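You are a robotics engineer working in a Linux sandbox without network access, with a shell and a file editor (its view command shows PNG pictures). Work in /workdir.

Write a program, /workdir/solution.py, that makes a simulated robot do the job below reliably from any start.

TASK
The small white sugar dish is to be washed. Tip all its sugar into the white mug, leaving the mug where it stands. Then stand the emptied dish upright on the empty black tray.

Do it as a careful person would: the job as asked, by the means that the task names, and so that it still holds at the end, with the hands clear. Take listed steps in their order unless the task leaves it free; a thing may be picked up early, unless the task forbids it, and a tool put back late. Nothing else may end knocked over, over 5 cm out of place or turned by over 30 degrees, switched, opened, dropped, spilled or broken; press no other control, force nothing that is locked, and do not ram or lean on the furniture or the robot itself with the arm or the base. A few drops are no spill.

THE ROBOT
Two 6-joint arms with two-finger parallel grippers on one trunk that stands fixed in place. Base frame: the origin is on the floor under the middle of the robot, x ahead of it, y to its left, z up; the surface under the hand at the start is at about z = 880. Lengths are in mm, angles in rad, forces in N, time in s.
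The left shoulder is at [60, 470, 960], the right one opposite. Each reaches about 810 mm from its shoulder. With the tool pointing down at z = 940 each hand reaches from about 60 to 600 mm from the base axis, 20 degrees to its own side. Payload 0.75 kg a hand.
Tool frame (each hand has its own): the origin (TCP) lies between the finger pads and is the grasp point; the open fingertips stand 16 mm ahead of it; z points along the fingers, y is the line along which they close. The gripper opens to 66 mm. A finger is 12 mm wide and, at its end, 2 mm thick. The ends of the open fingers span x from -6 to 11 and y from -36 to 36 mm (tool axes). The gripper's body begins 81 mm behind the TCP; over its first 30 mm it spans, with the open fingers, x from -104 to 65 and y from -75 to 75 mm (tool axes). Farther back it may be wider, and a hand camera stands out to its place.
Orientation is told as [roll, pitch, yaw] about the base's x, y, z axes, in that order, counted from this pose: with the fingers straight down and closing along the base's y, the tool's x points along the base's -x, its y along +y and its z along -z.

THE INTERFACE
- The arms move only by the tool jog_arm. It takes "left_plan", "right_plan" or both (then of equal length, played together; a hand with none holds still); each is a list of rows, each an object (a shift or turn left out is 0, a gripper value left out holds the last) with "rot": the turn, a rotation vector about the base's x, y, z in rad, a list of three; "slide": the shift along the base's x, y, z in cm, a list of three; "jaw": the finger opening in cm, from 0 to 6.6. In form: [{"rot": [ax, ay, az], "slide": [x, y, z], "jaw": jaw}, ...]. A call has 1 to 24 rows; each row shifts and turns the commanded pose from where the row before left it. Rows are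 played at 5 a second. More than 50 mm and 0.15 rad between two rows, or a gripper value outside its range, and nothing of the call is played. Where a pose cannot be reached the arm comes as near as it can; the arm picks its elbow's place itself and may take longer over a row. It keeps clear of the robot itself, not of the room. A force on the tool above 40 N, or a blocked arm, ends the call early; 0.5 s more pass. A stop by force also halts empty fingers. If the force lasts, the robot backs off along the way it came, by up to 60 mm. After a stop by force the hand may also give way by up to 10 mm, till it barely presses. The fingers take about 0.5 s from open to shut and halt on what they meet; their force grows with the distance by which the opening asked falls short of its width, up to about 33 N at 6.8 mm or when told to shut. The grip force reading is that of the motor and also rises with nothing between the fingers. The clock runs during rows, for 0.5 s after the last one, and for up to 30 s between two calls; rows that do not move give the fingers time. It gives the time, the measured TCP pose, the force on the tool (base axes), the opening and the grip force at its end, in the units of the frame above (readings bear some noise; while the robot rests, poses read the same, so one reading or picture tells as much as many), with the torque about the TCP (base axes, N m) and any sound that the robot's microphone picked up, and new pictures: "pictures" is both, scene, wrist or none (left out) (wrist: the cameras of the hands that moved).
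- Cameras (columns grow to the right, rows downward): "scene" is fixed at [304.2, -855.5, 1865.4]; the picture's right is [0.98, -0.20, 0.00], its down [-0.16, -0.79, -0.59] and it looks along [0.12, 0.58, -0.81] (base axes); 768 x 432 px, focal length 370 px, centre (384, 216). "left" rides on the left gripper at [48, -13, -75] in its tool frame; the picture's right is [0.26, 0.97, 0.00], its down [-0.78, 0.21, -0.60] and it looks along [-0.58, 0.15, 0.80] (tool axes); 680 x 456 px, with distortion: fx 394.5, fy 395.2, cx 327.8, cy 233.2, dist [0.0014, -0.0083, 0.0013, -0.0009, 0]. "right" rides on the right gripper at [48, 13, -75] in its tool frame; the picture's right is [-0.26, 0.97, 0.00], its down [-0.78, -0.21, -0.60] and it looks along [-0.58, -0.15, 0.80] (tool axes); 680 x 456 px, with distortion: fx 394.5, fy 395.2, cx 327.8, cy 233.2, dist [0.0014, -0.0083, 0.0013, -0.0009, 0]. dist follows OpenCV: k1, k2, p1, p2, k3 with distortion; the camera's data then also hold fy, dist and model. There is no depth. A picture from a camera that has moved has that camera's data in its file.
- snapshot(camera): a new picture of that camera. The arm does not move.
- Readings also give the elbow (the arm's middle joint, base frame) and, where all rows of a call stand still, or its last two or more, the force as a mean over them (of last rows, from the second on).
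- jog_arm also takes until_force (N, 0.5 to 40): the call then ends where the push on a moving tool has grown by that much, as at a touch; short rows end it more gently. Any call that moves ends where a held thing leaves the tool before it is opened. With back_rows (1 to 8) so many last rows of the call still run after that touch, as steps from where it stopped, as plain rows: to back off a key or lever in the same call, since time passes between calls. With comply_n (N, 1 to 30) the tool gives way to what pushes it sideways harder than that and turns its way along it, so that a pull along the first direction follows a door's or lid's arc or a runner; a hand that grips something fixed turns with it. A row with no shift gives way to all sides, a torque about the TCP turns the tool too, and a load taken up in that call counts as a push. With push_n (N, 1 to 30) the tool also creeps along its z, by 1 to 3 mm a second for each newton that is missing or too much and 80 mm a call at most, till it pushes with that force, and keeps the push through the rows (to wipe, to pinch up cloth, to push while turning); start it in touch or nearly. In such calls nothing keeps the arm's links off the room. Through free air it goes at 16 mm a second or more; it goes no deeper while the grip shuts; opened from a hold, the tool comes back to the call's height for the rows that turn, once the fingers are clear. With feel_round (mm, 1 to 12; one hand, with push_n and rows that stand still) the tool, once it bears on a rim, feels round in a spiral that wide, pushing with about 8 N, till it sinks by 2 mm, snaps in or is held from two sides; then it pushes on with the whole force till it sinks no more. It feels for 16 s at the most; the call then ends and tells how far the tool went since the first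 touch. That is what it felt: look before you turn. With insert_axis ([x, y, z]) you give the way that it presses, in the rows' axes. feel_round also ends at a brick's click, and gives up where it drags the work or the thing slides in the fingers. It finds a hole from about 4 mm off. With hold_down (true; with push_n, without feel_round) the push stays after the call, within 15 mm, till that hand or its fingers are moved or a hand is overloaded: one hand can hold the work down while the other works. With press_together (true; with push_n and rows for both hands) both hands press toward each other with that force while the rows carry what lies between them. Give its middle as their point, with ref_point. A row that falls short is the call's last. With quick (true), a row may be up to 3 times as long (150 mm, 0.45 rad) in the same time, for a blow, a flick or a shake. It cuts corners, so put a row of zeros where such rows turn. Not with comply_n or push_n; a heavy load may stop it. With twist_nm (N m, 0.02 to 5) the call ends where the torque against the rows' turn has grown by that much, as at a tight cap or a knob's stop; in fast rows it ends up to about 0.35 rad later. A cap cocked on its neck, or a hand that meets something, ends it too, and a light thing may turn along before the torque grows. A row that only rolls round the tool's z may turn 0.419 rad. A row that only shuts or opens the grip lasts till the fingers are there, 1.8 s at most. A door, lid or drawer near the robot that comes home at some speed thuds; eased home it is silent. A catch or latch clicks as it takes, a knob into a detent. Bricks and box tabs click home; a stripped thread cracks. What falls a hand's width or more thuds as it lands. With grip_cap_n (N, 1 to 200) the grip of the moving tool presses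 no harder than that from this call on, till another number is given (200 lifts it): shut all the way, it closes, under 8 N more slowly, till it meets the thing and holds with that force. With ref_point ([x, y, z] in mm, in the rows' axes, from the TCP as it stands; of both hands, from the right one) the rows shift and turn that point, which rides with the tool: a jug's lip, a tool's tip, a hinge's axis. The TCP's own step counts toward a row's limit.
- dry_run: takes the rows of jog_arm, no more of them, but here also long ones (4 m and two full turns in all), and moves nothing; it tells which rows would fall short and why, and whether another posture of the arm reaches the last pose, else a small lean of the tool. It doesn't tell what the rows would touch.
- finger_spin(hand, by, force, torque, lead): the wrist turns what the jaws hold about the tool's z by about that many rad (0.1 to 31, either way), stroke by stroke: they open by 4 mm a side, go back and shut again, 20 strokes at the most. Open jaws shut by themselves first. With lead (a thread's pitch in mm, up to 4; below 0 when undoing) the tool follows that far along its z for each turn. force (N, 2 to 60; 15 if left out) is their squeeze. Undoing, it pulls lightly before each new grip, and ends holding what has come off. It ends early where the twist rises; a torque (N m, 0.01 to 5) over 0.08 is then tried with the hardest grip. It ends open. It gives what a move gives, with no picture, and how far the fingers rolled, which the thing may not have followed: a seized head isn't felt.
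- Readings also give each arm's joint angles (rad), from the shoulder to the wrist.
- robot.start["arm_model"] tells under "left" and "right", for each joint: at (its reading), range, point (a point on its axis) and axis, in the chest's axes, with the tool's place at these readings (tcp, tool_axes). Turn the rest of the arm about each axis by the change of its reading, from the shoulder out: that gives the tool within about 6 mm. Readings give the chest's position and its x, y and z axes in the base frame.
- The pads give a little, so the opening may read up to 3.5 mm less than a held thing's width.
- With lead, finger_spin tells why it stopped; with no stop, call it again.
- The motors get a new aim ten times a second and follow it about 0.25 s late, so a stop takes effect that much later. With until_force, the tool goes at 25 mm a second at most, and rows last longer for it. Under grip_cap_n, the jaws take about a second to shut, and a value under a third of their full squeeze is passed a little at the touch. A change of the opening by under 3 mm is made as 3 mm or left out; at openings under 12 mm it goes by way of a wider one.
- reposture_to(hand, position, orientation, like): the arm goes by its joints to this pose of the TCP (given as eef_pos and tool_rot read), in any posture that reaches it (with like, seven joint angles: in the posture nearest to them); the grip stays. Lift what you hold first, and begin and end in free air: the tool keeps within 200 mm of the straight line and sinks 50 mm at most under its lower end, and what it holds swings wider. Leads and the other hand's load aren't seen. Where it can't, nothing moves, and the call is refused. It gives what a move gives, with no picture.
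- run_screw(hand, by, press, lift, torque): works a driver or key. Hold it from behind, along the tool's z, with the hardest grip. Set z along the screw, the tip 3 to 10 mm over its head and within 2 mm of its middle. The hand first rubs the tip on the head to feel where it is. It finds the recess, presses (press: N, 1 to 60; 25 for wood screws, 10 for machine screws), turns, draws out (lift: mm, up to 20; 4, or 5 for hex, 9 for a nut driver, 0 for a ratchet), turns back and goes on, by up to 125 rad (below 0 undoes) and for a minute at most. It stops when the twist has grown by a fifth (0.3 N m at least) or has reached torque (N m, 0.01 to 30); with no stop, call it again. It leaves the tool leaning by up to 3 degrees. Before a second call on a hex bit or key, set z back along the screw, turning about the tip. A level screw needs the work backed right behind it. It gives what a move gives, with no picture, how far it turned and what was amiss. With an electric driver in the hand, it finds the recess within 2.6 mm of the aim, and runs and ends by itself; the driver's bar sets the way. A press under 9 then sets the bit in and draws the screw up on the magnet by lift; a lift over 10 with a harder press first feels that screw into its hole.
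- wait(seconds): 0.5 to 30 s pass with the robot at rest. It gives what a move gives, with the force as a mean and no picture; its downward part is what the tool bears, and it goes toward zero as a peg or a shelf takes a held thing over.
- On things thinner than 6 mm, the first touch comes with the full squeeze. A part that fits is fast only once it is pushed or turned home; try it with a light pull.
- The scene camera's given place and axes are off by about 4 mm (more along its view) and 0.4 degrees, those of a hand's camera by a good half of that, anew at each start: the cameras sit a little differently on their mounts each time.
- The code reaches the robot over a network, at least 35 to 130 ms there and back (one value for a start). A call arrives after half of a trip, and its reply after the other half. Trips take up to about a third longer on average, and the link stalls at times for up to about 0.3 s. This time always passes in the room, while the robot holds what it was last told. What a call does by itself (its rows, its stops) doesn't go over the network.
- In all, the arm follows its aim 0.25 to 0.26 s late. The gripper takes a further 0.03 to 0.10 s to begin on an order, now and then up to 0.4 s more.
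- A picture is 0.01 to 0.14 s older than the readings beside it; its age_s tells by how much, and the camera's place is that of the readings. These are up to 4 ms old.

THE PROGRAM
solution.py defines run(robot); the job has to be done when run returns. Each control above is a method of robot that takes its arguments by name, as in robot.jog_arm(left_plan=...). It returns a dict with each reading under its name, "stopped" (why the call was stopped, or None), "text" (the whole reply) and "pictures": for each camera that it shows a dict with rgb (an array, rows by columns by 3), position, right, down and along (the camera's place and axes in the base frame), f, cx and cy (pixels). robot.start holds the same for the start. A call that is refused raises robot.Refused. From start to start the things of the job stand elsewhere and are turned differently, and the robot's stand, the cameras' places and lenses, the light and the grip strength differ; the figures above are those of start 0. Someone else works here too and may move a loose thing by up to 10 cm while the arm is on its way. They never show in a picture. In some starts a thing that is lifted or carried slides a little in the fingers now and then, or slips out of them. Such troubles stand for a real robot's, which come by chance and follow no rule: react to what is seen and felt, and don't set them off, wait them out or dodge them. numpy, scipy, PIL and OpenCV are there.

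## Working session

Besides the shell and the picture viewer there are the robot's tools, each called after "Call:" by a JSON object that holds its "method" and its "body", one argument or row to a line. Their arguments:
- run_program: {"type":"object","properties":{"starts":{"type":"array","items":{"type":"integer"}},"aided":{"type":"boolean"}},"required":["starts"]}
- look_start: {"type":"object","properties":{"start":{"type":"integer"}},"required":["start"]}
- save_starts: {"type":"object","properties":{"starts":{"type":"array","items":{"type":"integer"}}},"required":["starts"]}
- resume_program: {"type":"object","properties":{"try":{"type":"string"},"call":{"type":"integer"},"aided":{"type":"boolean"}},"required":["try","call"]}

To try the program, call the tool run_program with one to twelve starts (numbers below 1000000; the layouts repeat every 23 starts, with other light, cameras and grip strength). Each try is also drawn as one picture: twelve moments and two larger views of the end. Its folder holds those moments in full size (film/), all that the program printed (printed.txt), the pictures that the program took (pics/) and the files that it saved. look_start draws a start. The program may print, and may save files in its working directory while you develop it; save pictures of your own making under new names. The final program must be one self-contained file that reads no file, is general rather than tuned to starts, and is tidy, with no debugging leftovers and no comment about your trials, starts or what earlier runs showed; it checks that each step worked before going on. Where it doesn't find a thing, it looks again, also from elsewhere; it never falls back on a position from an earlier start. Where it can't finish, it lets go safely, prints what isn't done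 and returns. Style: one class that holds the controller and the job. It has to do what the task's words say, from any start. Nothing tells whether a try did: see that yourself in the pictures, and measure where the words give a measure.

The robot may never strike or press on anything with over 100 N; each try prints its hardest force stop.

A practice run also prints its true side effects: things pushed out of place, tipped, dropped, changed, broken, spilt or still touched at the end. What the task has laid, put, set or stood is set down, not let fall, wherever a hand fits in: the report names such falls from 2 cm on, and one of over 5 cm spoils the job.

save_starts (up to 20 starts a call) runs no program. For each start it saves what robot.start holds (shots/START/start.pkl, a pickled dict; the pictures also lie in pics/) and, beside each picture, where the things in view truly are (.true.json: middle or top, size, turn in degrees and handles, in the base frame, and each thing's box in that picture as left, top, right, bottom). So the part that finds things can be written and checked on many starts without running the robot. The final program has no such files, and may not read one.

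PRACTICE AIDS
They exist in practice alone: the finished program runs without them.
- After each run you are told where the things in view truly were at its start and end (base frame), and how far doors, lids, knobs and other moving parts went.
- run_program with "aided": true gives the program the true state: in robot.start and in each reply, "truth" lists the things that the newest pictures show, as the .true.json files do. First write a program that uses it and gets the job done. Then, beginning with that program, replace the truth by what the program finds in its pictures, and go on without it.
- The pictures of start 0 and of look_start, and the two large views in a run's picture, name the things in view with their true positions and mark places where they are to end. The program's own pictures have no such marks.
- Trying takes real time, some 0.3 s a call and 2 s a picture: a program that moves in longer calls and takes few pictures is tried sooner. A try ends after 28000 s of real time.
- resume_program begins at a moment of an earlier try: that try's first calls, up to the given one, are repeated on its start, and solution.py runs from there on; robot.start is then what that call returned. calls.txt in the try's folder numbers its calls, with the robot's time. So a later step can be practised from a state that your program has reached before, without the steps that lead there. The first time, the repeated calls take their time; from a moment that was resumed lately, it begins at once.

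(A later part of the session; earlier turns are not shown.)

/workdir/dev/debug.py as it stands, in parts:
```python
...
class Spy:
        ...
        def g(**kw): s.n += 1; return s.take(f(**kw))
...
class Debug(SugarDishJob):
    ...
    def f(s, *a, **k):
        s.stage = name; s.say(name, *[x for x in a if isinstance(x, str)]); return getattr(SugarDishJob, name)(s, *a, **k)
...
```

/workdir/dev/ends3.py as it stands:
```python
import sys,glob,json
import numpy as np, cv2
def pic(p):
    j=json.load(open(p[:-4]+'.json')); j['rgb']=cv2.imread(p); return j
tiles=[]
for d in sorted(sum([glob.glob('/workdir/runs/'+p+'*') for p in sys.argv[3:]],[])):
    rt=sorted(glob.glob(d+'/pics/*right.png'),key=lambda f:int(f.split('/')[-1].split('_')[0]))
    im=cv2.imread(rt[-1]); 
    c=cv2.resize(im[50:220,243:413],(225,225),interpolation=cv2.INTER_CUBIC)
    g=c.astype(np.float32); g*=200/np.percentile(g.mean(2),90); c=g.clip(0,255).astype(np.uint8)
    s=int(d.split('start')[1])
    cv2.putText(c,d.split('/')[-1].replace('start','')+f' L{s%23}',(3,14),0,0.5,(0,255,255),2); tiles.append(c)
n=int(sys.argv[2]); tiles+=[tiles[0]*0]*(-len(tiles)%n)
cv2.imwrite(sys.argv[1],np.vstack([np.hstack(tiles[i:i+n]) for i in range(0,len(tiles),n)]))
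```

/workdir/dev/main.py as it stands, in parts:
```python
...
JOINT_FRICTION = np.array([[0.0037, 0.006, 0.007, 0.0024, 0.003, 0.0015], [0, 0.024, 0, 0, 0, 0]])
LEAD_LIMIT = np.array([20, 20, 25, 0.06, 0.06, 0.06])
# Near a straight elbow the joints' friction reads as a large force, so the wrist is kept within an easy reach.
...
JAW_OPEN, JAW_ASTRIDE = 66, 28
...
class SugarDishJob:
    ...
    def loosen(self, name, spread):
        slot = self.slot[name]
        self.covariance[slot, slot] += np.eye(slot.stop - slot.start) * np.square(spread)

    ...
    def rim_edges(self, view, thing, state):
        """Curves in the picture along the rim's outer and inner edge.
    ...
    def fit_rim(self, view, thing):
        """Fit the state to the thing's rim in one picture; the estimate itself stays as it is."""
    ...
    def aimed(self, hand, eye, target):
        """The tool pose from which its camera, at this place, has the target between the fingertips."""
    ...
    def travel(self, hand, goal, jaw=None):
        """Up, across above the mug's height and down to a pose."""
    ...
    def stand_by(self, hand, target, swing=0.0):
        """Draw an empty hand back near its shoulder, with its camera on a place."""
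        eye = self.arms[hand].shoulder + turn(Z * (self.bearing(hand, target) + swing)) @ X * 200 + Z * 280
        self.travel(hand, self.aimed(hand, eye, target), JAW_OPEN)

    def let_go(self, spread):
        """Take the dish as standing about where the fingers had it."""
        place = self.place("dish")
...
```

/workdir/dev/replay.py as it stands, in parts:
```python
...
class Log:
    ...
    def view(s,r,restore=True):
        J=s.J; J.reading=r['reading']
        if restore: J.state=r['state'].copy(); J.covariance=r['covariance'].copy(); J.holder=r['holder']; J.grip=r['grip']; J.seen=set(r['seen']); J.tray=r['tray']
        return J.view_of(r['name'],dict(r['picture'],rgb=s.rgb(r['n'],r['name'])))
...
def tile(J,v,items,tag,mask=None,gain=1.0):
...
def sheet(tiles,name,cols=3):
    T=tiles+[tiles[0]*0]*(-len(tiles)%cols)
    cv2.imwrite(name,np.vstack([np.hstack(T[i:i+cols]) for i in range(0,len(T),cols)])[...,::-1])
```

```bash
cd /workdir && awk -F'[][ ]+' '$2>=118 && $2<=172' runs/027_start103/log.txt | cut -c1-185
```

```text
[118 162.4]     right n2 at [ 438.2 -330.2 1016.9] miss [-1.4  0.4  2.8] 0.1 lead [ 0.9  2.1 -4.8] room 0.49 q3 1.97 F 9 w 28.1
[119 164.6]     right n6 at [ 434.2 -372.3 1071. ] miss [ 1.6  1.2 -2.4] 0.5 lead [-0.2  1.2 -3.1] room 0.59 q3 1.48 F 17 w 66.0
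[120 164.6]   #120 right dish OK  ([100  57] s1.00 u0.4) ring0.71 [ 480.4 -361.   929.3] err [8.4 6.  0.8] tilt 0.0/0
[120 164.6]   grain 0.017
[120 164.6] SETBACK sugar is left in the dish
[120 164.6] locate dish
[121 164.6]   #121 scene dish OK  ([78 42] s1.00 u1.1) ring0.69 [ 480.6 -361.   929. ] err [8.6 6.  0.5] tilt 0.0/0
[121 164.6] stand_by left
[122 166.8]     left n1 at [ 243.9  250.6 1216.3] miss [ 0.5  1.  -0.1] 0.3 lead [ 1.5  0.4 -2.4] room 0.94 q3 1.74 F 8 w 66.0
[124 166.8]   #123 scene mug OK  ([100 100] s1.00 u0.0) [ 534.3 -107.7  968.8] err [5.5 7.4 0.8] tilt 0.0/0
[124 166.8]   #124 left mug OK  ([89 92] s1.00 u0.5) [ 534.3 -107.7  968.7] err [5.5 7.4 0.7] tilt 0.0/0
[124 166.8]   #123 scene dish OK  ([90 43] s1.00 u0.3) ring0.70 [ 480.6 -361.1  928.9] err [8.6 5.9 0.4] tilt 0.0/0
[124 166.8]   #124 left dish OK  ([56 49] s0.55 u0.3) ring0.58 [ 480.7 -361.   929. ] err [8.7 6.  0.5] tilt 0.0/0
[124 166.8] inspect right mug
[125 171.2]     right n11 at [ 429.8 -102.7 1081.7] miss [-1.9  0.8  0.2] 0.5 lead [ 1.1  0.7 -3.3] room 0.42 q3 1.06 F 24 w 66.0
[127 171.2]   #126 scene mug OK  ([100 100] s1.00 u0.0) [ 534.3 -107.7  968.9] err [5.5 7.4 0.9] tilt 0.0/0
[127 171.2]   #127 right mug OK  ([ 99 100] s1.00 u1.2) [ 534.4 -107.7  969. ] err [5.6 7.4 1. ] tilt 0.0/0
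[127 171.2]   #126 scene dish OK  ([100  40] s1.00 u0.1) ring0.53 [ 480.9 -360.9  929.3] err [8.9 6.1 0.8] tilt 0.0/0
[128 176.6]     right n17 at [ 514.8 -204.6 1086.5] miss [ 0.9 -2.1 -0.1] 0.7 lead [ 0.6  2.2 -3.2] room 0.25 q3 0.87 F 27 w 66.0
[130 176.6]   #129 scene mug OK  ([100  98] s1.00 u0.0) [ 534.4 -107.7  969. ] err [5.6 7.4 1. ] tilt 0.0/0
[130 176.6]   #130 right mug OK  ([ 99 100] s1.00 u0.8) [ 534.3 -107.8  969. ] err [5.5 7.4 1. ] tilt 0.0/0
[130 176.6]   #129 scene dish OK  ([89 27] s0.65 u0.2) ring0.44 [ 480.7 -361.   929.2] err [8.7 6.  0.7] tilt 0.0/0
[130 176.6] inspect right dish
[131 182.2]     right n18 at [ 436.1 -339.8 1071.3] miss [ 0.9 -1.  -1.6] 0.7 lead [-0.1  2.9 -2.1] room 0.30 q3 1.43 F 13 w 66.0
[133 182.2]   #132 scene mug OK  ([100 100] s1.00 u0.0) [ 534.3 -107.8  969. ] err [5.5 7.4 1. ] tilt 0.0/0
[133 182.2]   #132 scene dish OK  ([72 49] s1.00 u0.2) ring0.79 [ 480.7 -361.   929.2] err [8.7 6.  0.7] tilt 0.1/0
[133 182.2]   #133 right dish OK  ([100  53] s1.00 u1.6) ring0.82 [ 481.5 -360.9  929.1] err [9.5 6.1 0.6] tilt 0.0/0
[134 187.6]     right n17 at [ 426.1 -440.2 1047.8] miss [0.3 0.1 1.1] 0.6 lead [-0.3  2.8 -2.9] room 0.62 q3 1.79 F 4 w 66.0
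[136 187.6]   #135 scene mug OK  ([100 100] s1.00 u0.0) [ 534.7 -107.7  968.9] err [5.9 7.4 0.9] tilt 0.0/0
[136 187.6]   #136 right mug OK  ([100  98] s1.00 u2.1) [ 534.6 -108.   968.7] err [5.7 7.2 0.7] tilt 0.0/0
[136 187.6]   #135 scene dish OK  ([100  41] s1.00 u0.1) ring0.52 [ 481.5 -360.8  929.2] err [9.5 6.2 0.7] tilt 0.1/0
[136 187.6]   #136 right dish OK  ([100  73] s1.00 u2.6) ring0.64 [ 482.  -360.8  931.2] err [10.   6.2  2.7] tilt 0.1/0
[136 187.6] pick right
[137 191.8]     right n12 at [ 436.8 -321.8 1016.7] miss [ 0.9  2.1 -0.5] 0.5 lead [-1.   1.4 -2.6] room 0.50 q3 2.02 F 10 w 66.0
[138 193.4]     right n3 at [ 434.2 -324.4  975.2] miss [-1.6 -0.5 -0.3] 0.4 lead [ 0.1  1.8 -2.4] room 0.37 q3 2.13 F 8 w 66.0
[140 193.4]   #139 scene mug OK  ([100 100] s1.00 u0.0) [ 534.8 -108.1  970.1] err [6.  7.1 2.1] tilt 0.0/0
[140 193.4]   #139 scene dish --  ([36 39] s0.97 u0.1) [ 482.  -360.8  931.2] err [93.  21.2  2.7] tilt 0.1/0
[140 193.4]   #140 right dish --  ([37 57] s0.88 u0.8) [ 482.  -360.8  931.2] err [93.  21.2  2.7] tilt 0.1/0
[142 193.4]   #141 scene mug OK  ([100 100] s1.00 u0.0) [ 534.8 -108.1  970.1] err [6.  7.1 2.1] tilt 0.0/0
[142 193.4]   #142 left mug OK  ([ 98 100] s1.00 u0.2) [ 534.8 -108.1  970.1] err [6.  7.1 2.1] tilt 0.0/0
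[142 193.4]   #141 scene dish --  ([33 37] s0.97 u0.1) [ 482.  -360.8  931.2] err [93.  21.2  2.7] tilt 0.1/0
[142 193.4]   #142 left dish --  ([43 33] s0.55 u0.2) [ 482.  -360.8  931.2] err [93.  21.2  2.7] tilt 0.1/0
[142 193.4] SETBACK the dish or the mug is no longer where it stood
[142 193.4] locate dish
[143 193.4]   #143 scene dish --  ([37 38] s0.97 u0.1) [ 482.  -360.8  931.2] err [93.  21.2  2.7] tilt 0.1/0
[144 193.4]   #144 left dish --  ([25 26] s0.54 u0.2) [ 482.  -360.8  931.2] err [93.  21.2  2.7] tilt 0.1/0
[145 193.4]   #145 right dish --  ([42 58] s0.87 u0.6) [ 482.  -360.8  931.2] err [93.  21.2  2.7] tilt 0.1/0
[145 193.4] stand_by left
[146 198.4]     left n3 at [ 193.2  214.1 1222.9] miss [ 0.8 -0.1  1.3] 0.6 lead [ 0.9  0.5 -3.3] room 0.90 q3 1.77 F 13 w 66.0
[146 198.4] stand_by right
[147 199.6]     right n3 at [ 432.7 -325.5 1018.1] miss [-1.  -0.4  0.9] 0.4 lead [ 0.7  2.1 -3.1] room 0.41 q3 2.03 F 10 w 66.0
[148 202.5]     right n9 at [ 319.3 -402.9 1180.6] miss [0.6 0.3 0.7] 0.6 lead [ 0.4  1.8 -3.4] room 0.47 q3 1.60 F 10 w 66.0
[149 202.5]   #149 scene dish --  ([34 42] s1.00 u0.1) [ 482.  -360.8  931.2] err [93.  21.2  2.7] tilt 0.1/0
[149 202.5]   #149 scene dish anew OK  ring0.56 ([95 36] s1.00 u0.1) [ 398.5 -376.7  931.2] err [9.5 5.2 2.7] tilt 0.1/0
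[149 202.5] stand_by left
[150 204.7]     left n3 at [ 244.5  248.8 1213.7] miss [ 1.  -0.8 -2.9] 0.3 lead [ 0.2  1.1 -1.3] room 0.92 q3 1.75 F 13 w 66.0
[152 204.7]   #151 scene mug OK  ([100 100] s1.00 u0.0) [ 534.8 -108.1  970. ] err [6.  7.1 2. ] tilt 0.0/0
[152 204.7]   #152 left mug OK  ([ 98 100] s1.00 u0.3) [ 534.8 -108.1  970. ] err [6.  7.1 2. ] tilt 0.0/0
[152 204.7]   #151 scene dish OK  ([99 42] s1.00 u0.1) ring0.57 [ 398.5 -376.7  931.2] err [9.4 5.2 2.7] tilt 0.2/0
[152 204.7] inspect right mug
[153 209.6]     right n14 at [ 431.2 -102.  1083.2] miss [-1.1  1.8  0.5] 0.9 lead [ 1.1  0.6 -3.9] room 0.42 q3 1.05 F 25 w 66.0
[155 209.6]   #154 scene mug OK  ([100 100] s1.00 u0.0) [ 534.8 -108.1  970. ] err [6.  7.1 2. ] tilt 0.0/0
[155 209.6]   #155 right mug OK  ([ 99 100] s1.00 u0.6) [ 534.9 -108.1  970.2] err [6.  7.1 2.2] tilt 0.0/0
[155 209.6]   #154 scene dish OK  ([100  37] s0.56 u0.1) ring0.56 [ 398.6 -376.7  931.3] err [9.5 5.3 2.8] tilt 0.2/0
[156 214.9]     right n17 at [ 515.9 -204.3 1085.7] miss [ 1.6 -1.5 -2.1] 0.7 lead [ 0.   1.7 -2.5] room 0.25 q3 0.88 F 27 w 66.0
[158 214.9]   #157 scene mug OK  ([100  98] s1.00 u0.0) [ 534.9 -108.1  970.2] err [6.  7.1 2.2] tilt 0.0/0
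[158 214.9]   #158 right mug OK  ([99 98] s1.00 u1.8) [ 535.  -108.   970.3] err [6.1 7.1 2.3] tilt 0.0/0
[158 214.9]   #157 scene dish OK  ([80 31] s0.60 u0.2) ring0.46 [ 398.7 -376.7  931.4] err [9.6 5.3 2.9] tilt 0.1/0
[158 214.9] inspect right dish
[159 220.4]     right n18 at [ 353.6 -354.6 1076.1] miss [0.9 0.5 1. ] 0.9 lead [-0.6  1.3 -3.1] room 0.34 q3 1.73 F 15 w 66.0
[161 220.4]   #160 scene mug OK  ([100 100] s1.00 u0.0) [ 535.  -108.   970.3] err [6.1 7.1 2.3] tilt 0.0/0
[161 220.4]   #160 scene dish OK  ([84 56] s1.00 u0.1) ring0.80 [ 398.6 -376.7  931.4] err [9.6 5.3 2.9] tilt 0.2/0
[161 220.4]   #161 right dish OK  ([100  48] s1.00 u0.4) ring0.68 [ 398.5 -376.6  931.4] err [9.5 5.4 2.9] tilt 0.1/0
[162 226.0]     right n18 at [ 343.7 -459.6 1049.8] miss [-0.4 -2.7  0.8] 0.8 lead [-0.3  3.2 -3.8] room 0.65 q3 2.03 F 6 w 66.0
[164 226.0]   #163 scene mug OK  ([100 100] s1.00 u0.0) [ 534.9 -108.   970.3] err [6.1 7.2 2.3] tilt 0.0/0
[164 226.0]   #164 right mug OK  ([92 71] s1.00 u0.7) ring0.97 [ 534.9 -108.   970.2] err [6.1 7.1 2.2] tilt 0.0/0
[164 226.0]   #163 scene dish OK  ([99 40] s1.00 u0.1) ring0.55 [ 398.6 -376.6  931.3] err [9.5 5.4 2.8] tilt 0.2/0
[164 226.0]   #164 right dish OK  ([100  69] s1.00 u1.4) ring0.69 [ 398.8 -376.8  930.8] err [9.8 5.2 2.3] tilt 0.1/0
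[164 226.0] pick right
[165 230.4]     right n13 at [ 351.  -337.5 1017. ] miss [-1.1  3.1  0. ] 0.2 lead [ 0.4  1.1 -3.9] room 0.55 q3 2.27 F 3 w 66.0
[166 232.0]     right n3 at [ 351.4 -341.3  973.7] miss [-0.6 -0.7 -1.4] 0.5 lead [ 0.7  1.6 -3. ] room 0.41 q3 2.39 F 7 w 66.0
[168 232.0]   #167 scene mug OK  ([100 100] s1.00 u0.0) [ 535. -108.  970.] err [6.1 7.2 2. ] tilt 0.0/0
[168 232.0]   #167 scene dish OK  ([99 33] s0.99 u0.2) ring0.50 [ 398.8 -376.8  930.8] err [9.8 5.2 2.3] tilt 0.1/0
[168 232.0]   #168 right dish OK  ([100  68] s0.86 u2.3) ring0.51 [ 398.6 -376.9  931.3] err [9.7 5.1 2.8] tilt 0.0/0
[169 234.5]     right n3 at [ 367.9 -339.8  947.6] miss [-1.  -0.8 -2.1] 0.5 lead [ 1.4  2.2 -1.6] room 0.30 q3 2.39 F 6 w 28.1
[170 235.5]     right n1 at [ 369.5 -339.9  948.1] miss [ 0.5 -1.  -1.6] 0.3 lead [ 1.   2.8 -0.6] room 0.30 q3 2.39 F 7 w 28.1
[172 235.5]   #171 scene mug OK  ([100 100] s1.00 u0.0) [ 534.9 -108.1  970.3] err [6.1 7.1 2.3] tilt 0.0/0
[172 235.5]   #171 scene dish OK  ([100  41] s0.68 u0.0) ring0.63 [ 398.6 -376.9  931.3] err [9.7 5.1 2.8] tilt 0.0/0
[172 235.5]   #172 right dish OK  ([91 22] s0.74 u1.2) ring0.46 [ 398.6 -377.   931.3] err [9.6 5.  2.8] tilt 0.0/0
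```

```bash
cd /workdir && grep "mug" runs/027_start109/log.txt | awk -F'[][ ]+' '$2>=40' | cut -c1-185 | head -50
```

```text
[ 40  55.7]   #39 scene mug OK  ([100 100] s1.00 u0.1) [ 545.3 -136.5  969.7] err [-3.4 11.2  1.7] tilt 0.0/0
[ 40  55.7]   #40 right mug OK  ([100 100] s1.00 u2.0) [ 543.7 -138.4  969.8] err [-4.9  9.2  1.8] tilt 0.0/0
[ 43  61.0]   #42 scene mug OK  ([100 100] s1.00 u0.1) [ 543.8 -138.4  969.8] err [-4.9  9.3  1.8] tilt 0.0/0
[ 43  61.0]   #43 right mug OK  ([100 100] s1.00 u1.7) [ 541.6 -140.5  969.9] err [-7.1  7.2  1.9] tilt 0.0/0
[ 46  66.5]   #45 scene mug OK  ([100 100] s1.00 u0.1) [ 541.6 -140.4  969.8] err [-7.1  7.2  1.8] tilt 0.0/0
[ 49  71.9]   #48 scene mug OK  ([100 100] s1.00 u0.1) [ 543.6 -142.3  969.2] err [-5.   5.3  1.2] tilt 0.0/0
[ 52  75.1]   #51 scene mug OK  ([100 100] s1.00 u0.1) [ 543.6 -142.3  969.1] err [-5.   5.3  1.1] tilt 0.0/0
[ 55  78.2]   #54 scene mug OK  ([100 100] s1.00 u0.1) [ 543.6 -142.3  969.1] err [-5.   5.4  1.1] tilt 0.0/0
[ 59  82.1]   #58 scene mug OK  ([100 100] s1.00 u0.1) [ 545.2 -143.9  967.8] err [-3.4  3.7 -0.2] tilt 0.0/0
[ 63  85.6]   #62 scene mug OK  ([100 100] s1.00 u0.1) [ 544.8 -144.5  967.6] err [-3.9  3.1 -0.4] tilt 0.0/0
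[ 69  94.3] locate mug
[ 70  94.3]   #70 scene mug OK  ([100 100] s1.00 u0.1) [ 544.9 -144.7  967.6] err [-3.8  2.9 -0.4] tilt 0.0/0
[ 75 101.0]   #74 scene mug OK  ([88 97] s1.00 u0.1) [ 544.9 -144.7  967.5] err [-3.8  2.9 -0.5] tilt 0.0/0
[ 75 101.0]   #73 right mug OK  ([100  82] s0.47 u2.3) ring0.58 [ 543.9 -145.6  968.3] err [-4.7  2.   0.3] tilt 0.0/0
[ 75 101.0]   #75 left mug --  ([60 65] s0.96 u5.4) [ 543.9 -145.6  968.3] err [-4.7  2.   0.3] tilt 0.0/0
[ 79 104.3]   #78 scene mug OK  ([76 91] s0.72 u0.1) ring0.72 [ 543.9 -145.6  968.3] err [-4.8  2.1  0.3] tilt 0.0/0
[ 79 104.3]   #79 left mug --  ([47 76] s0.70 u5.4) [ 543.9 -145.6  968.3] err [-4.8  2.1  0.3] tilt 0.0/0
[ 83 107.2]   #82 scene mug --  ([ 89 100] s0.25 u0.0) [ 543.9 -145.6  968.3] err [-4.8  2.1  0.3] tilt 0.0/0
[ 83 107.2]   #83 left mug --  ([33 68] s0.68 u4.6) [ 543.9 -145.6  968.3] err [-4.8  2.1  0.3] tilt 0.0/0
[ 83 107.2]   #83 left mug anew OK  ring0.71 ([66 52] s0.69 u0.2) [ 533.4 -133.4  968.2] err [-15.2  14.2   0.2] tilt 0.0/0
[ 87 110.5]   #86 scene mug --  ([ 69 100] s0.23 u0.1) [ 543.9 -145.6  968.3] err [-4.8  2.1  0.3] tilt 0.0/0
[ 87 110.5]   #87 left mug --  ([29 78] s0.66 u4.3) [ 543.9 -145.6  968.3] err [-4.8  2.1  0.3] tilt 0.0/0
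[ 87 110.5]   #87 left mug anew OK  ring0.73 ([67 52] s0.69 u0.2) [ 533.4 -133.9  968.2] err [-15.2  13.7   0.2] tilt 0.0/0
[ 91 113.6]   #90 scene mug --  ([ 68 100] s0.23 u0.0) [ 543.9 -145.6  968.3] err [-4.8  2.1  0.3] tilt 0.0/0
[ 91 113.6]   #91 left mug --  ([25 46] s0.58 u4.1) [ 543.9 -145.6  968.3] err [-4.8  2.1  0.3] tilt 0.0/0
[ 91 113.6]   #91 left mug anew OK  ring0.65 ([63 56] s0.62 u0.1) [ 534.3 -133.3  968.2] err [-14.4  14.4   0.2] tilt 0.0/0
```

```bash
cd /workdir && cat > dev/t30.py <<'EOF'
import sys; sys.path.insert(0,'/workdir/dev')
from replay import *
L=Log('027_start109'); J=L.J; T=[]
for r in L.rec:
    if r['name']=='left' and r['n'] in (36,37,75,83,91):
        v=L.view(r); f=J.fit_rim(v,'mug')
        im=tile(J,v,[('mug',J.state,(255,0,0))]+([('mug',f.state,(0,255,0))] if f else []),str(r['n']))
        c=J.rim_edges(v,'mug',J.state).reshape(-1,2).mean(0)
        T.append(cv2.resize(cv2.getRectSubPix(im,(200,200),(float(c[0]),float(c[1]))),(450,450),interpolation=cv2.INTER_CUBIC))
        print(r['n'],J.state[6:12]*1000,np.sqrt(np.diag(J.covariance))[6:12]*1000, f and (f.parts,f.surprise))
sheet(T,'/tmp/e.png',4)
EOF
python dev/t30.py; grep "left" runs/027_start109/log.txt | grep -v "    left" | cut -c1-170 | head -30; grep -h "anew by" runs/0{14,15,20,21,27}*/printed.txt | cut -c1-200
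```

```text
37 [  40.7   -4.2   10.2 -128.    -3.3  -15.7] [5.2 4.1 4.1 1.3 3.8 5.8] (array([0.8, 0.7]), np.float64(3.938360955406259))
75 [  49.8    1.4    6.9 -124.9   -5.2   -2.7] [1.6 3.9 3.8 1.2 3.6 5.3] (array([0.6, 0.7]), np.float64(4.993183206645265))
83 [  52.3    1.4    5.7 -124.6   -4.3   -0.1] [1.3 3.9 3.8 1.2 3.6 5.2] (array([0.3, 0.7]), np.float64(4.549556480449637))
91 [  52.3    1.4    5.8 -124.6   -4.3   -0.1] [1.3 3.9 3.8 1.2 3.6 5.2] (array([0.2, 0.5]), np.float64(4.053569053154453))
[  5   5.1] inspect left dish
[  8  10.1]   #8 left dish OK  ([100  62] s1.00 u3.1) ring0.93 [491.  147.3 926.4] err [-2.   3.3  0.9] tilt 0.0/0
[ 11  15.3]   #11 left mug OK  ([42 98] s1.00 u1.3) ring0.89 [ 544.5 -140.8  969.6] err [-4.1  6.9  1.6] tilt 0.0/0
[ 11  15.3]   #11 left dish OK  ([100  74] s1.00 u2.9) ring0.85 [493.2 151.7 926.3] err [0.2 7.7 0.8] tilt 0.0/0
[ 11  15.3] pick left
[ 15  21.1]   #15 left mug --  ([12 57] s0.27 u2.1) [ 546.7 -138.3  969.5] err [-1.9  9.3  1.5] tilt 0.0/0
[ 15  21.1]   #15 left dish OK  ([100  71] s0.87 u1.1) ring0.71 [492.2 153.2 926. ] err [-0.8  9.2  0.5] tilt 0.0/0
[ 18  23.5]   #18 left dish OK  ([97 76] s0.72 u0.7) ring0.63 [491.5 153.1 926.4] err [-1.5  9.1  0.9] tilt 0.0/0
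[ 21  28.7]   left seat OK  ([ 74  92 100] s0.74 u1.7) [ 0.4 -0.4 -0.7 -4.4 -0.9  1.2] err [-1.   8.8  1.7] tilt 4.7/5 w 3.1 grain 0.120
[ 23  31.4]   left seat OK  ([ 77  92 100] s0.74 u0.5) [ 0.4 -0.5 -0.8 -4.6 -1.   1.2] err [-1.1  8.6  2.7] tilt 22.6/22 w 3.1 grain 0.101
[ 23  31.4] hover_dish left
[ 25  34.7]   left seat OK  ([ 94  86 100] s0.74 u0.3) [ 0.4 -0.5 -0.9 -4.7 -1.1  1.2] err [0.1 8.5 3.3] tilt 18.2/18 w 3.1 grain 0.097
[ 25  34.7] set_down left
[ 28  39.3]   left seat OK  ([ 98  82 100] s0.74 u0.2) [ 0.3 -0.6 -1.  -4.7 -1.2  1.2] err [0.2 9.2 3. ] tilt 0.3/0 w 3.1 grain 0.105
[ 31  45.5] stand_by left
[ 34  50.0] stand_by left
[ 37  51.6]   #37 left mug --  ([84 73] s1.00 u3.9) [ 545.1 -136.6  969.8] err [-3.5 11.1  1.8] tilt 0.0/0
[ 75 101.0]   #75 left mug --  ([60 65] s0.96 u5.4) [ 543.9 -145.6  968.3] err [-4.7  2.   0.3] tilt 0.0/0
[ 79 104.3]   #79 left mug --  ([47 76] s0.70 u5.4) [ 543.9 -145.6  968.3] err [-4.8  2.1  0.3] tilt 0.0/0
[ 83 107.2]   #83 left mug --  ([33 68] s0.68 u4.6) [ 543.9 -145.6  968.3] err [-4.8  2.1  0.3] tilt 0.0/0
[ 83 107.2]   #83 left mug anew OK  ring0.71 ([66 52] s0.69 u0.2) [ 533.4 -133.4  968.2] err [-15.2  14.2   0.2] tilt 0.0/0
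[ 87 110.5]   #87 left mug --  ([29 78] s0.66 u4.3) [ 543.9 -145.6  968.3] err [-4.8  2.1  0.3] tilt 0.0/0
[ 87 110.5]   #87 left mug anew OK  ring0.73 ([67 52] s0.69 u0.2) [ 533.4 -133.9  968.2] err [-15.2  13.7   0.2] tilt 0.0/0
[ 91 113.6]   #91 left mug --  ([25 46] s0.58 u4.1) [ 543.9 -145.6  968.3] err [-4.8  2.1  0.3] tilt 0.0/0
[ 91 113.6]   #91 left mug anew OK  ring0.65 ([63 56] s0.62 u0.1) [ 534.3 -133.3  968.2] err [-14.4  14.4   0.2] tilt 0.0/0
F 27; FAKE dish [44.9 46.9] @11; dish anew by left 64 @15; slide z2 r-6 @45; slide z3 r-4 @87
F 28; seat lost @21; seat lost @60; seat lost @62; FAKE mug [-92.5 -36.5] @63; slide z7 r-3 @66; mug anew by scene 99 @67; slide z-0 r-3 @113
F 34; FAKE mug [-10.1 -77.9] @40; mug anew by scene 79 @42; mug anew by left 1 @57
F 23; FAKE dish [-31.9 -37. ] @0; dish anew by scene 50 @1; seat lost @28; slide z-0 r-4 @63; slide z0 r-5 @102
F 32; FAKE mug [-31.9 -37. ] @0; mug anew by scene 49 @3; slide z1 r-3 @69; slide z1 r-3 @89
F 29; FAKE dish [-55.  -24.5] @16; dish anew by scene 60 @19; slide z-1 r-10 @96
F 30; seat lost @27; seat lost @30; FAKE mug [ 62.4 -23.4] @64; slide z3 r-8 @67; mug anew by left 67 @69; slide z-1 r-6 @112
F 30; FAKE dish [-55.  -24.5] @16; dish anew by scene 60 @19; seat lost @54; slide z8 r-6 @58; slide z-2 r-4 @66; slide z1 r-3 @93
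F 24; FAKE dish [-55.  -24.5] @16; dish anew by scene 60 @19
F 30; FAKE mug [ 5.4 59.8] @30; mug anew by scene 60 @34
F 25; FAKE mug [ 52.2 -41.1] @74; mug anew by scene 67 @76
F 29; FAKE dish [-31.9 -37. ] @0; dish anew by scene 49 @1; slide z-1 r-4 @25; slide z1 r-3 @88; slide z0 r-4 @105
F 34; FAKE mug [-31.9 -37. ] @0; mug anew by scene 49 @3
F 31; FAKE dish [44.9 46.9] @11; dish anew by left 63 @15; slide z7 r-9 @84; slide z0 r-8 @122; seat lost @130; slide z5 r-2 @134; slide z1 r4 @172; slide z2 r-4 @202; slide z-4 r-2 @274; slide z-4 r2
F 26; FAKE mug [62.2 20.2] @29; slide z6 r-10 @32; mug anew by left 65 @34; slide z1 r-4 @43; slide z0 r-3 @63; slide z-4 r-6 @78; seat lost @82
F 36; FAKE mug [-31.9 -37. ] @0; mug anew by scene 50 @3
F 30; FAKE dish [-31.9 -37. ] @0; dish anew by scene 49 @1
F 31; sugar dish moved [-83. -15.   0.] @139; dish anew by scene 85 @149
F 31; mug anew by left 16 @83; mug anew by left 16 @87; mug anew by left 16 @91
```

View /tmp/e.png

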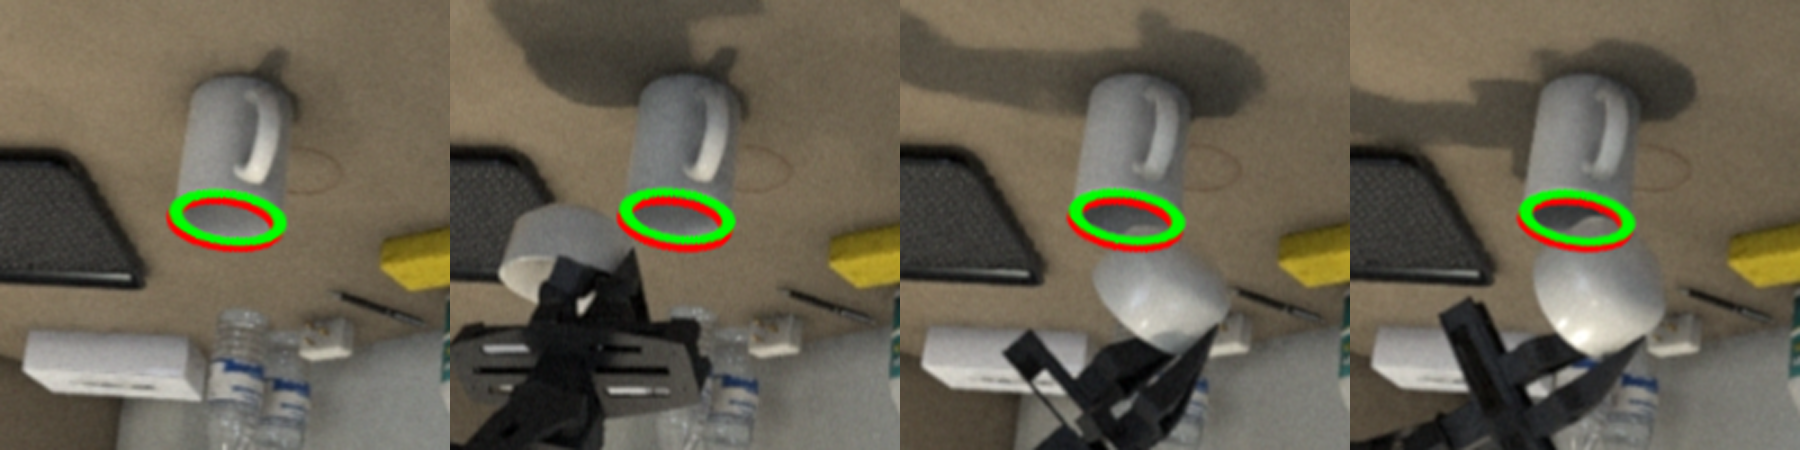

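```bash
cd /workdir && python - <<'EOF'
s=open('dev/main.py').read()
def rep(a,b):
    global s
    assert s.count(a)==1,a
    s=s.replace(a,b)
rep('''LEAD_LIMIT =''','''POSTURE_ERROR = 0.005  # how much the joints' zero errors may change between distant postures
LEAD_LIMIT =''')
rep('''        self.travel(hand, self.aimed(hand, eye, target), JAW_OPEN)

    def let_go''','''        self.travel(hand, self.aimed(hand, eye, target), JAW_OPEN)
        self.loosen(hand, POSTURE_ERROR)

    def let_go''')
open('dev/main.py','w').write(s)
EOF
cat > dev/t31.py <<'EOF'
import sys,glob; sys.path.insert(0,'/workdir/dev')
from replay import *
for d in sorted(glob.glob('/workdir/runs/02[017]_*')):
    L=Log(d.split('/')[-1]); J=L.J
    rs=[r for r in L.rec if r['name']=='left' and r['stage']=='stand_by' and 'mug' in r['seen'] and r['origin' if 0 else 'n']>25]
    if not rs: continue
    r=rs[0]; v=L.view(r); f=J.fit_rim(v,'mug'); J.loosen('left',POSTURE_ERROR*1.41); g=J.fit_rim(v,'mug')
    if f and g: print(d.split('/')[-1],r['n'],'before %.2f u%.1f after %.2f u%.1f'%(f.match,f.surprise,g.match,g.surprise), 'mug shift',np.round(g.state-J.state,1)[J.slot['mug']])
EOF
python dev/t31.py
```

```text
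020_start28 38 before 0.91 u0.5 after 0.91 u0.3 mug shift [ 0.1  0.3 -0. ]
020_start46 41 before 0.98 u4.1 after 1.00 u0.6 mug shift [ 0. -0. -0.]
020_start51 39 before 0.96 u2.5 after 0.97 u0.4 mug shift [ 0.1  0.1 -0. ]
020_start55 39 before 0.99 u0.6 after 0.99 u0.2 mug shift [ 0.  0. -0.]
020_start57 36 before 0.88 u2.0 after 0.90 u0.4 mug shift [ 0.1 -0.  -0. ]
020_start58 38 before 0.95 u2.4 after 0.97 u0.4 mug shift [ 0.1  0.1 -0. ]
021_start63 41 before 0.88 u1.7 after 0.88 u0.3 mug shift [ 0.1  0.  -0. ]
021_start65 37 before 0.99 u1.8 after 0.99 u0.3 mug shift [ 0.1  0.1 -0. ]
021_start67 37 before 0.88 u2.9 after 0.93 u0.4 mug shift [ 0.1  0.1 -0. ]
021_start69 56 before 0.90 u3.3 after 0.96 u0.6 mug shift [ 0.  -0.1 -0. ]
021_start73 43 before 0.99 u0.2 after 0.99 u0.1 mug shift [-0.  0. -0.]
027_start103 39 before 1.00 u1.1 after 1.00 u0.2 mug shift [ 0.1 -0.1 -0. ]
027_start109 37 before 0.94 u3.9 after 1.00 u0.6 mug shift [ 0.1  0.  -0. ]
027_start63 37 before 0.87 u0.3 after 0.87 u0.1 mug shift [ 0. -0. -0.]
027_start69 39 before 0.92 u3.4 after 0.97 u0.5 mug shift [ 0.1 -0.1 -0. ]
```

```bash
cd /workdir && cp dev/main.py solution.py && cp dev/main.py dev/main_v8.py && python -m pyflakes solution.py 2>&1 | head -3; awk 'length>120' solution.py; python dev/ends3.py /tmp/e.png 4 027_
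```

```text
python3.13: No module named pyflakes
```

View /tmp/e.png

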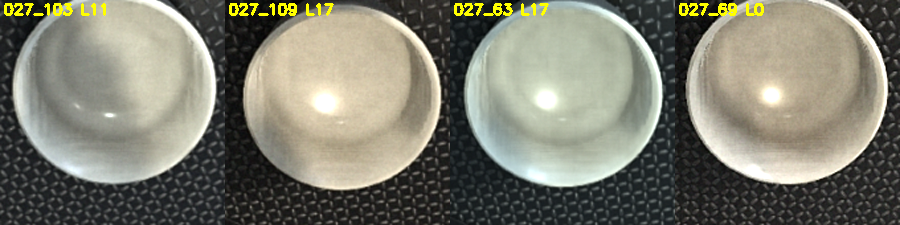

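Call:
{"method": "run_program", "body": {
  "starts": [112,113,114,115,116,117,118,119,120,121,122,123]
}}

```text
start 112: the program ran to its end; ended at 105 s after 83 calls; force stops 0; side effects: none; picture: runs/028_start112/film.png
truly, at the start (base frame, mm): sugar dish middle [306.0, 108.0, 903.0], turned 10.0 degrees; mug middle [369.0, -158.0, 924.0], turned 45.0 degrees; black tray top [378.0, -479.0, 884.0], turned 85.0 degrees; kettle switch middle [584.0, 462.0, 918.0], turned to 0.0 degrees (shut 0.0, open 14.0); serving tray middle [378.0, -479.0, 889.0], turned 85.0 degrees; kettle middle [680.0, 486.0, 994.0], turned -90.0 degrees
truly, at the end (base frame, mm): sugar dish middle [388.0, -481.0, 906.0], turned -53.0 degrees; mug middle [369.0, -158.0, 924.0], turned 45.0 degrees; black tray top [378.0, -479.0, 884.0], turned 85.0 degrees; serving tray middle [378.0, -479.0, 889.0], turned 85.0 degrees
truly, parts that move: kettle switch turns from 0 (shut) to 14 (open) degrees: 0 at the start, 0 to 0 on the way, 0 at the end; top drawer slides from 0 (shut) to 370 (open) mm: 0 at the start, 0 to 0 on the way, 0 at the end
Done: the sugar is in the mug and the dish stands on the black tray.

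start 113: the program ran to its end; ended at 150 s after 120 calls; force stops 0; side effects: none; picture: runs/028_start113/film.png
truly, at the start (base frame, mm): sugar dish middle [447.0, 144.0, 903.0], turned 5.0 degrees; mug middle [464.0, -110.0, 924.0], turned -91.0 degrees; black tray top [412.0, -460.0, 884.0], turned -55.0 degrees; kettle switch middle [584.0, 462.0, 918.0], turned to 0.0 degrees (shut 0.0, open 14.0); kettle middle [680.0, 486.0, 994.0], turned -90.0 degrees; serving tray middle [412.0, -460.0, 889.0], turned -55.0 degrees
truly, at the end (base frame, mm): sugar dish middle [413.0, -447.0, 906.0], turned -72.0 degrees; mug middle [464.0, -110.0, 924.0], turned -91.0 degrees; black tray top [412.0, -460.0, 884.0], turned -55.0 degrees; serving tray middle [412.0, -460.0, 889.0], turned -55.0 degrees
truly, parts that move: kettle switch turns from 0 (shut) to 14 (open) degrees: 0 at the start, 0 to 0 on the way, 0 at the end; kettle lid turns from 0 (shut) to 82 (open) degrees: -0 at the start, -0 to -0 on the way, -0 at the end; spray bottle trigger turns from 0 (shut) to 20 (open) degrees: -0 at the start, -0 to -0 on the way, -0 at the end
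Done: the sugar is in the mug and the dish stands on the black tray.

start 114: the program ran to its end; ended at 108 s after 86 calls; force stops 0; side effects: none; picture: runs/028_start114/film.png
truly, at the start (base frame, mm): sugar dish middle [407.0, 77.0, 903.0], turned -65.0 degrees; mug middle [539.0, -162.0, 924.0], turned 167.0 degrees; black tray top [407.0, -507.0, 884.0], turned 25.0 degrees; kettle switch middle [583.0, 463.0, 918.0], turned to 0.0 degrees (shut 0.0, open 14.0); kettle middle [680.0, 487.0, 994.0], turned -90.0 degrees
truly, at the end (base frame, mm): sugar dish middle [403.0, -511.0, 906.0], turned -130.0 degrees; mug middle [539.0, -162.0, 924.0], turned 167.0 degrees; black tray top [407.0, -507.0, 884.0], turned 25.0 degrees; serving tray middle [407.0, -507.0, 889.0], turned 25.0 degrees
truly, parts that move: kettle switch turns from 0 (shut) to 14 (open) degrees: 0 at the start, 0 to 0 on the way, 0 at the end; spray bottle trigger turns from 0 (shut) to 20 (open) degrees: -0 at the start, -0 to -0 on the way, -0 at the end
Done: the sugar is in the mug and the dish stands on the black tray.

start 115: the program ran to its end; ended at 160 s after 117 calls; force stops 0; side effects: none; picture: runs/028_start115/film.png
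truly, at the start (base frame, mm): sugar dish middle [484.0, 147.0, 903.0], turned 118.0 degrees; mug middle [506.0, -192.0, 924.0], turned 153.0 degrees; black tray top [495.0, -514.0, 884.0], turned -13.0 degrees; kettle switch middle [634.0, 412.0, 918.0], turned to 0.0 degrees (shut 0.0, open 14.0); kettle lid middle [731.0, 464.0, 1095.0], turned to -0.0 degrees (shut 0.0, open 82.0); serving tray middle [495.0, -514.0, 889.0], turned -13.0 degrees
truly, at the end (base frame, mm): sugar dish middle [502.0, -498.0, 906.0], turned 52.0 degrees; mug middle [506.0, -192.0, 924.0], turned 153.0 degrees; black tray top [495.0, -514.0, 884.0], turned -13.0 degrees; serving tray middle [495.0, -514.0, 889.0], turned -13.0 degrees
truly, parts that move: kettle switch turns from 0 (shut) to 14 (open) degrees: 0 at the start, 0 to 0 on the way, 0 at the end; kettle lid turns from 0 (shut) to 82 (open) degrees: -0 at the start, -0 to -0 on the way, -0 at the end; top drawer slides from 0 (shut) to 370 (open) mm: 0 at the start, 0 to 0 on the way, 0 at the end; spray bottle trigger turns from 0 (shut) to 20 (open) degrees: -0 at the start, -0 to -0 on the way, -0 at the end
Done: the sugar is in the mug and the dish stands on the black tray.

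start 116: the program ran to its end; ended at 107 s after 83 calls; force stops 0; side effects: none; picture: runs/028_start116/film.png
truly, at the start (base frame, mm): sugar dish middle [386.0, -11.0, 903.0], turned 111.0 degrees; mug middle [400.0, -170.0, 924.0], turned -10.0 degrees; black tray top [449.0, -453.0, 884.0], turned -28.0 degrees; serving tray middle [449.0, -453.0, 889.0], turned -28.0 degrees; kettle switch middle [634.0, 412.0, 918.0], turned to 0.0 degrees (shut 0.0, open 14.0)
truly, at the end (base frame, mm): sugar dish middle [458.0, -453.0, 906.0], turned 63.0 degrees; mug middle [400.0, -170.0, 924.0], turned -10.0 degrees; black tray top [449.0, -453.0, 884.0], turned -28.0 degrees; serving tray middle [449.0, -453.0, 889.0], turned -28.0 degrees
truly, parts that move: kettle switch turns from 0 (shut) to 14 (open) degrees: 0 at the start, 0 to 0 on the way, 0 at the end; top drawer slides from 0 (shut) to 370 (open) mm: 0 at the start, 0 to 0 on the way, 0 at the end
Done: the sugar is in the mug and the dish stands on the black tray.

start 117: the program ran to its end; ended at 111 s after 86 calls; force stops 0; side effects: none; picture: runs/028_start117/film.png
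truly, at the start (base frame, mm): sugar dish middle [400.0, -34.0, 903.0], turned 82.0 degrees; mug middle [571.0, -59.0, 924.0], turned 174.0 degrees; black tray top [513.0, -309.0, 884.0], turned -11.0 degrees; kettle switch middle [634.0, 462.0, 918.0], turned to 0.0 degrees (shut 0.0, open 14.0); serving tray middle [513.0, -309.0, 889.0], turned -11.0 degrees; kettle lid middle [731.0, 514.0, 1095.0], turned to -0.0 degrees (shut 0.0, open 82.0)
truly, at the end (base frame, mm): sugar dish middle [514.0, -311.0, 906.0], turned 49.0 degrees; mug middle [571.0, -59.0, 924.0], turned 174.0 degrees; black tray top [513.0, -309.0, 884.0], turned -11.0 degrees; serving tray middle [513.0, -309.0, 889.0], turned -11.0 degrees
truly, parts that move: kettle switch turns from 0 (shut) to 14 (open) degrees: 0 at the start, 0 to 0 on the way, 0 at the end; kettle lid turns from 0 (shut) to 82 (open) degrees: -0 at the start, -0 to -0 on the way, -0 at the end; top drawer slides from 0 (shut) to 370 (open) mm: 0 at the start, 0 to 0 on the way, 0 at the end; spray bottle trigger turns from 0 (shut) to 20 (open) degrees: -0 at the start, -0 to -0 on the way, -0 at the end
Done: the sugar is in the mug and the dish stands on the black tray.

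start 118: the program ran to its end; ended at 107 s after 86 calls; force stops 0; side effects: none; picture: runs/028_start118/film.png
truly, at the start (base frame, mm): sugar dish middle [320.0, 34.0, 903.0], turned -79.0 degrees; mug middle [491.0, -139.0, 924.0], turned -152.0 degrees; black tray top [454.0, -433.0, 884.0], turned -120.0 degrees; kettle switch middle [583.0, 463.0, 918.0], turned to 0.0 degrees (shut 0.0, open 14.0); kettle lid middle [681.0, 515.0, 1095.0], turned to -0.0 degrees (shut 0.0, open 82.0); serving tray middle [454.0, -433.0, 889.0], turned -120.0 degrees; kettle middle [680.0, 487.0, 994.0], turned -90.0 degrees
truly, at the end (base frame, mm): sugar dish middle [454.0, -427.0, 906.0], turned -135.0 degrees; mug middle [491.0, -139.0, 924.0], turned -152.0 degrees; black tray top [454.0, -433.0, 884.0], turned -120.0 degrees; serving tray middle [454.0, -433.0, 889.0], turned -120.0 degrees
truly, parts that move: kettle switch turns from 0 (shut) to 14 (open) degrees: 0 at the start, 0 to 0 on the way, 0 at the end; kettle lid turns from 0 (shut) to 82 (open) degrees: -0 at the start, -0 to -0 on the way, -0 at the end; spray bottle trigger turns from 0 (shut) to 20 (open) degrees: -0 at the start, -0 to -0 on the way, -0 at the end
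Done: the sugar is in the mug and the dish stands on the black tray.

start 119: the program ran to its end; ended at 110 s after 83 calls; force stops 0; side effects: none; picture: runs/028_start119/film.png
truly, at the start (base frame, mm): sugar dish middle [301.0, 10.0, 903.0], turned -70.0 degrees; mug middle [474.0, -172.0, 924.0], turned 150.0 degrees; black tray top [422.0, -531.0, 884.0], turned 171.0 degrees; kettle switch middle [584.0, 362.0, 918.0], turned to 0.0 degrees (shut 0.0, open 14.0); kettle lid middle [681.0, 414.0, 1095.0], turned to -0.0 degrees (shut 0.0, open 82.0); serving tray middle [422.0, -531.0, 889.0], turned 171.0 degrees; kettle middle [680.0, 386.0, 994.0], turned -90.0 degrees
truly, at the end (base frame, mm): sugar dish middle [431.0, -532.0, 906.0], turned -149.0 degrees; mug middle [474.0, -172.0, 924.0], turned 150.0 degrees; black tray top [422.0, -531.0, 884.0], turned 171.0 degrees; serving tray middle [422.0, -531.0, 889.0], turned 171.0 degrees
truly, parts that move: kettle switch turns from 0 (shut) to 14 (open) degrees: 0 at the start, 0 to 0 on the way, 0 at the end; kettle lid turns from 0 (shut) to 82 (open) degrees: -0 at the start, -0 to -0 on the way, -0 at the end; top drawer slides from 0 (shut) to 370 (open) mm: 0 at the start, 0 to 0 on the way, 0 at the end; spray bottle trigger turns from 0 (shut) to 20 (open) degrees: -0 at the start, -0 to -0 on the way, -0 at the end
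Done: the sugar is in the mug and the dish stands on the black tray.

start 120: the program ran to its end; ended at 159 s after 122 calls; force stops 0; side effects: none; picture: runs/028_start120/film.png
truly, at the start (base frame, mm): sugar dish middle [470.0, 189.0, 903.0], turned 152.0 degrees; mug middle [432.0, -153.0, 924.0], turned -98.0 degrees; black tray top [487.0, -468.0, 884.0], turned 99.0 degrees; kettle switch middle [633.0, 463.0, 918.0], turned to 0.0 degrees (shut 0.0, open 14.0); kettle lid middle [731.0, 515.0, 1095.0], turned to -0.0 degrees (shut 0.0, open 82.0)
truly, at the end (base frame, mm): sugar dish middle [487.0, -455.0, 906.0], turned 86.0 degrees; mug middle [432.0, -153.0, 924.0], turned -98.0 degrees; black tray top [487.0, -468.0, 884.0], turned 99.0 degrees; serving tray middle [487.0, -468.0, 889.0], turned 99.0 degrees
truly, parts that move: kettle switch turns from 0 (shut) to 14 (open) degrees: 0 at the start, 0 to 0 on the way, 0 at the end; kettle lid turns from 0 (shut) to 82 (open) degrees: -0 at the start, -0 to -0 on the way, -0 at the end; top drawer slides from 0 (shut) to 370 (open) mm: 0 at the start, 0 to 0 on the way, 0 at the end
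Done: the sugar is in the mug and the dish stands on the black tray.

start 121: the program ran to its end; ended at 115 s after 91 calls; force stops 0; side effects: none; picture: runs/028_start121/film.png
truly, at the start (base frame, mm): sugar dish middle [370.0, 92.0, 903.0], turned 127.0 degrees; mug middle [601.0, -174.0, 924.0], turned 29.0 degrees; black tray top [417.0, -528.0, 884.0], turned -76.0 degrees; kettle switch middle [634.0, 412.0, 918.0], turned to 0.0 degrees (shut 0.0, open 14.0); serving tray middle [417.0, -528.0, 889.0], turned -76.0 degrees
truly, at the end (base frame, mm): sugar dish middle [421.0, -528.0, 906.0], turned 60.0 degrees; mug middle [601.0, -174.0, 924.0], turned 29.0 degrees; black tray top [417.0, -528.0, 884.0], turned -76.0 degrees; serving tray middle [417.0, -528.0, 889.0], turned -76.0 degrees
truly, parts that move: kettle switch turns from 0 (shut) to 14 (open) degrees: 0 at the start, 0 to 0 on the way, 0 at the end; spray bottle trigger turns from 0 (shut) to 20 (open) degrees: -0 at the start, -0 to -0 on the way, -0 at the end
Done: the sugar is in the mug and the dish stands on the black tray.

start 122: the program ran to its end; ended at 111 s after 84 calls; force stops 0; side effects: none; picture: runs/028_start122/film.png
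truly, at the start (base frame, mm): sugar dish middle [383.0, 12.0, 903.0], turned 92.0 degrees; mug middle [543.0, -113.0, 924.0], turned -47.0 degrees; black tray top [477.0, -431.0, 884.0], turned 142.0 degrees; serving tray middle [477.0, -431.0, 889.0], turned 142.0 degrees; kettle switch middle [634.0, 462.0, 918.0], turned to 0.0 degrees (shut 0.0, open 14.0)
truly, at the end (base frame, mm): sugar dish middle [489.0, -438.0, 906.0], turned 43.0 degrees; mug middle [543.0, -113.0, 924.0], turned -47.0 degrees; black tray top [477.0, -431.0, 884.0], turned 142.0 degrees; serving tray middle [477.0, -431.0, 889.0], turned 142.0 degrees
truly, parts that move: kettle switch turns from 0 (shut) to 14 (open) degrees: 0 at the start, 0 to 0 on the way, 0 at the end; spray bottle trigger turns from 0 (shut) to 20 (open) degrees: -0 at the start, -0 to -0 on the way, -0 at the end
Done: the sugar is in the mug and the dish stands on the black tray.

start 123: the program ran to its end; ended at 110 s after 87 calls; force stops 0; side effects: none; picture: runs/028_start123/film.png
truly, at the start (base frame, mm): sugar dish middle [303.0, 117.0, 903.0], turned 0.0 degrees; mug middle [336.0, -171.0, 924.0], turned -167.0 degrees; black tray top [428.0, -432.0, 884.0], turned -77.0 degrees; kettle switch middle [584.0, 462.0, 918.0], turned to 0.0 degrees (shut 0.0, open 14.0); serving tray middle [428.0, -432.0, 889.0], turned -77.0 degrees; kettle lid middle [681.0, 514.0, 1095.0], turned to -0.0 degrees (shut 0.0, open 82.0); kettle middle [680.0, 486.0, 994.0], turned -90.0 degrees
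truly, at the end (base frame, mm): sugar dish middle [424.0, -427.0, 906.0], turned -60.0 degrees; mug middle [336.0, -171.0, 924.0], turned -167.0 degrees; black tray top [428.0, -432.0, 884.0], turned -77.0 degrees; serving tray middle [428.0, -432.0, 889.0], turned -77.0 degrees
truly, parts that move: kettle switch turns from 0 (shut) to 14 (open) degrees: 0 at the start, 0 to 0 on the way, 0 at the end; kettle lid turns from 0 (shut) to 82 (open) degrees: -0 at the start, -0 to -0 on the way, -0 at the end; top drawer slides from 0 (shut) to 370 (open) mm: 0 at the start, 0 to 0 on the way, 0 at the end
Done: the sugar is in the mug and the dish stands on the black tray.
```

```bash
cd /workdir && python dev/ends2.py /tmp/ends028.png 028_ && rm -rf __pycache__
```

```text
(no output)
```

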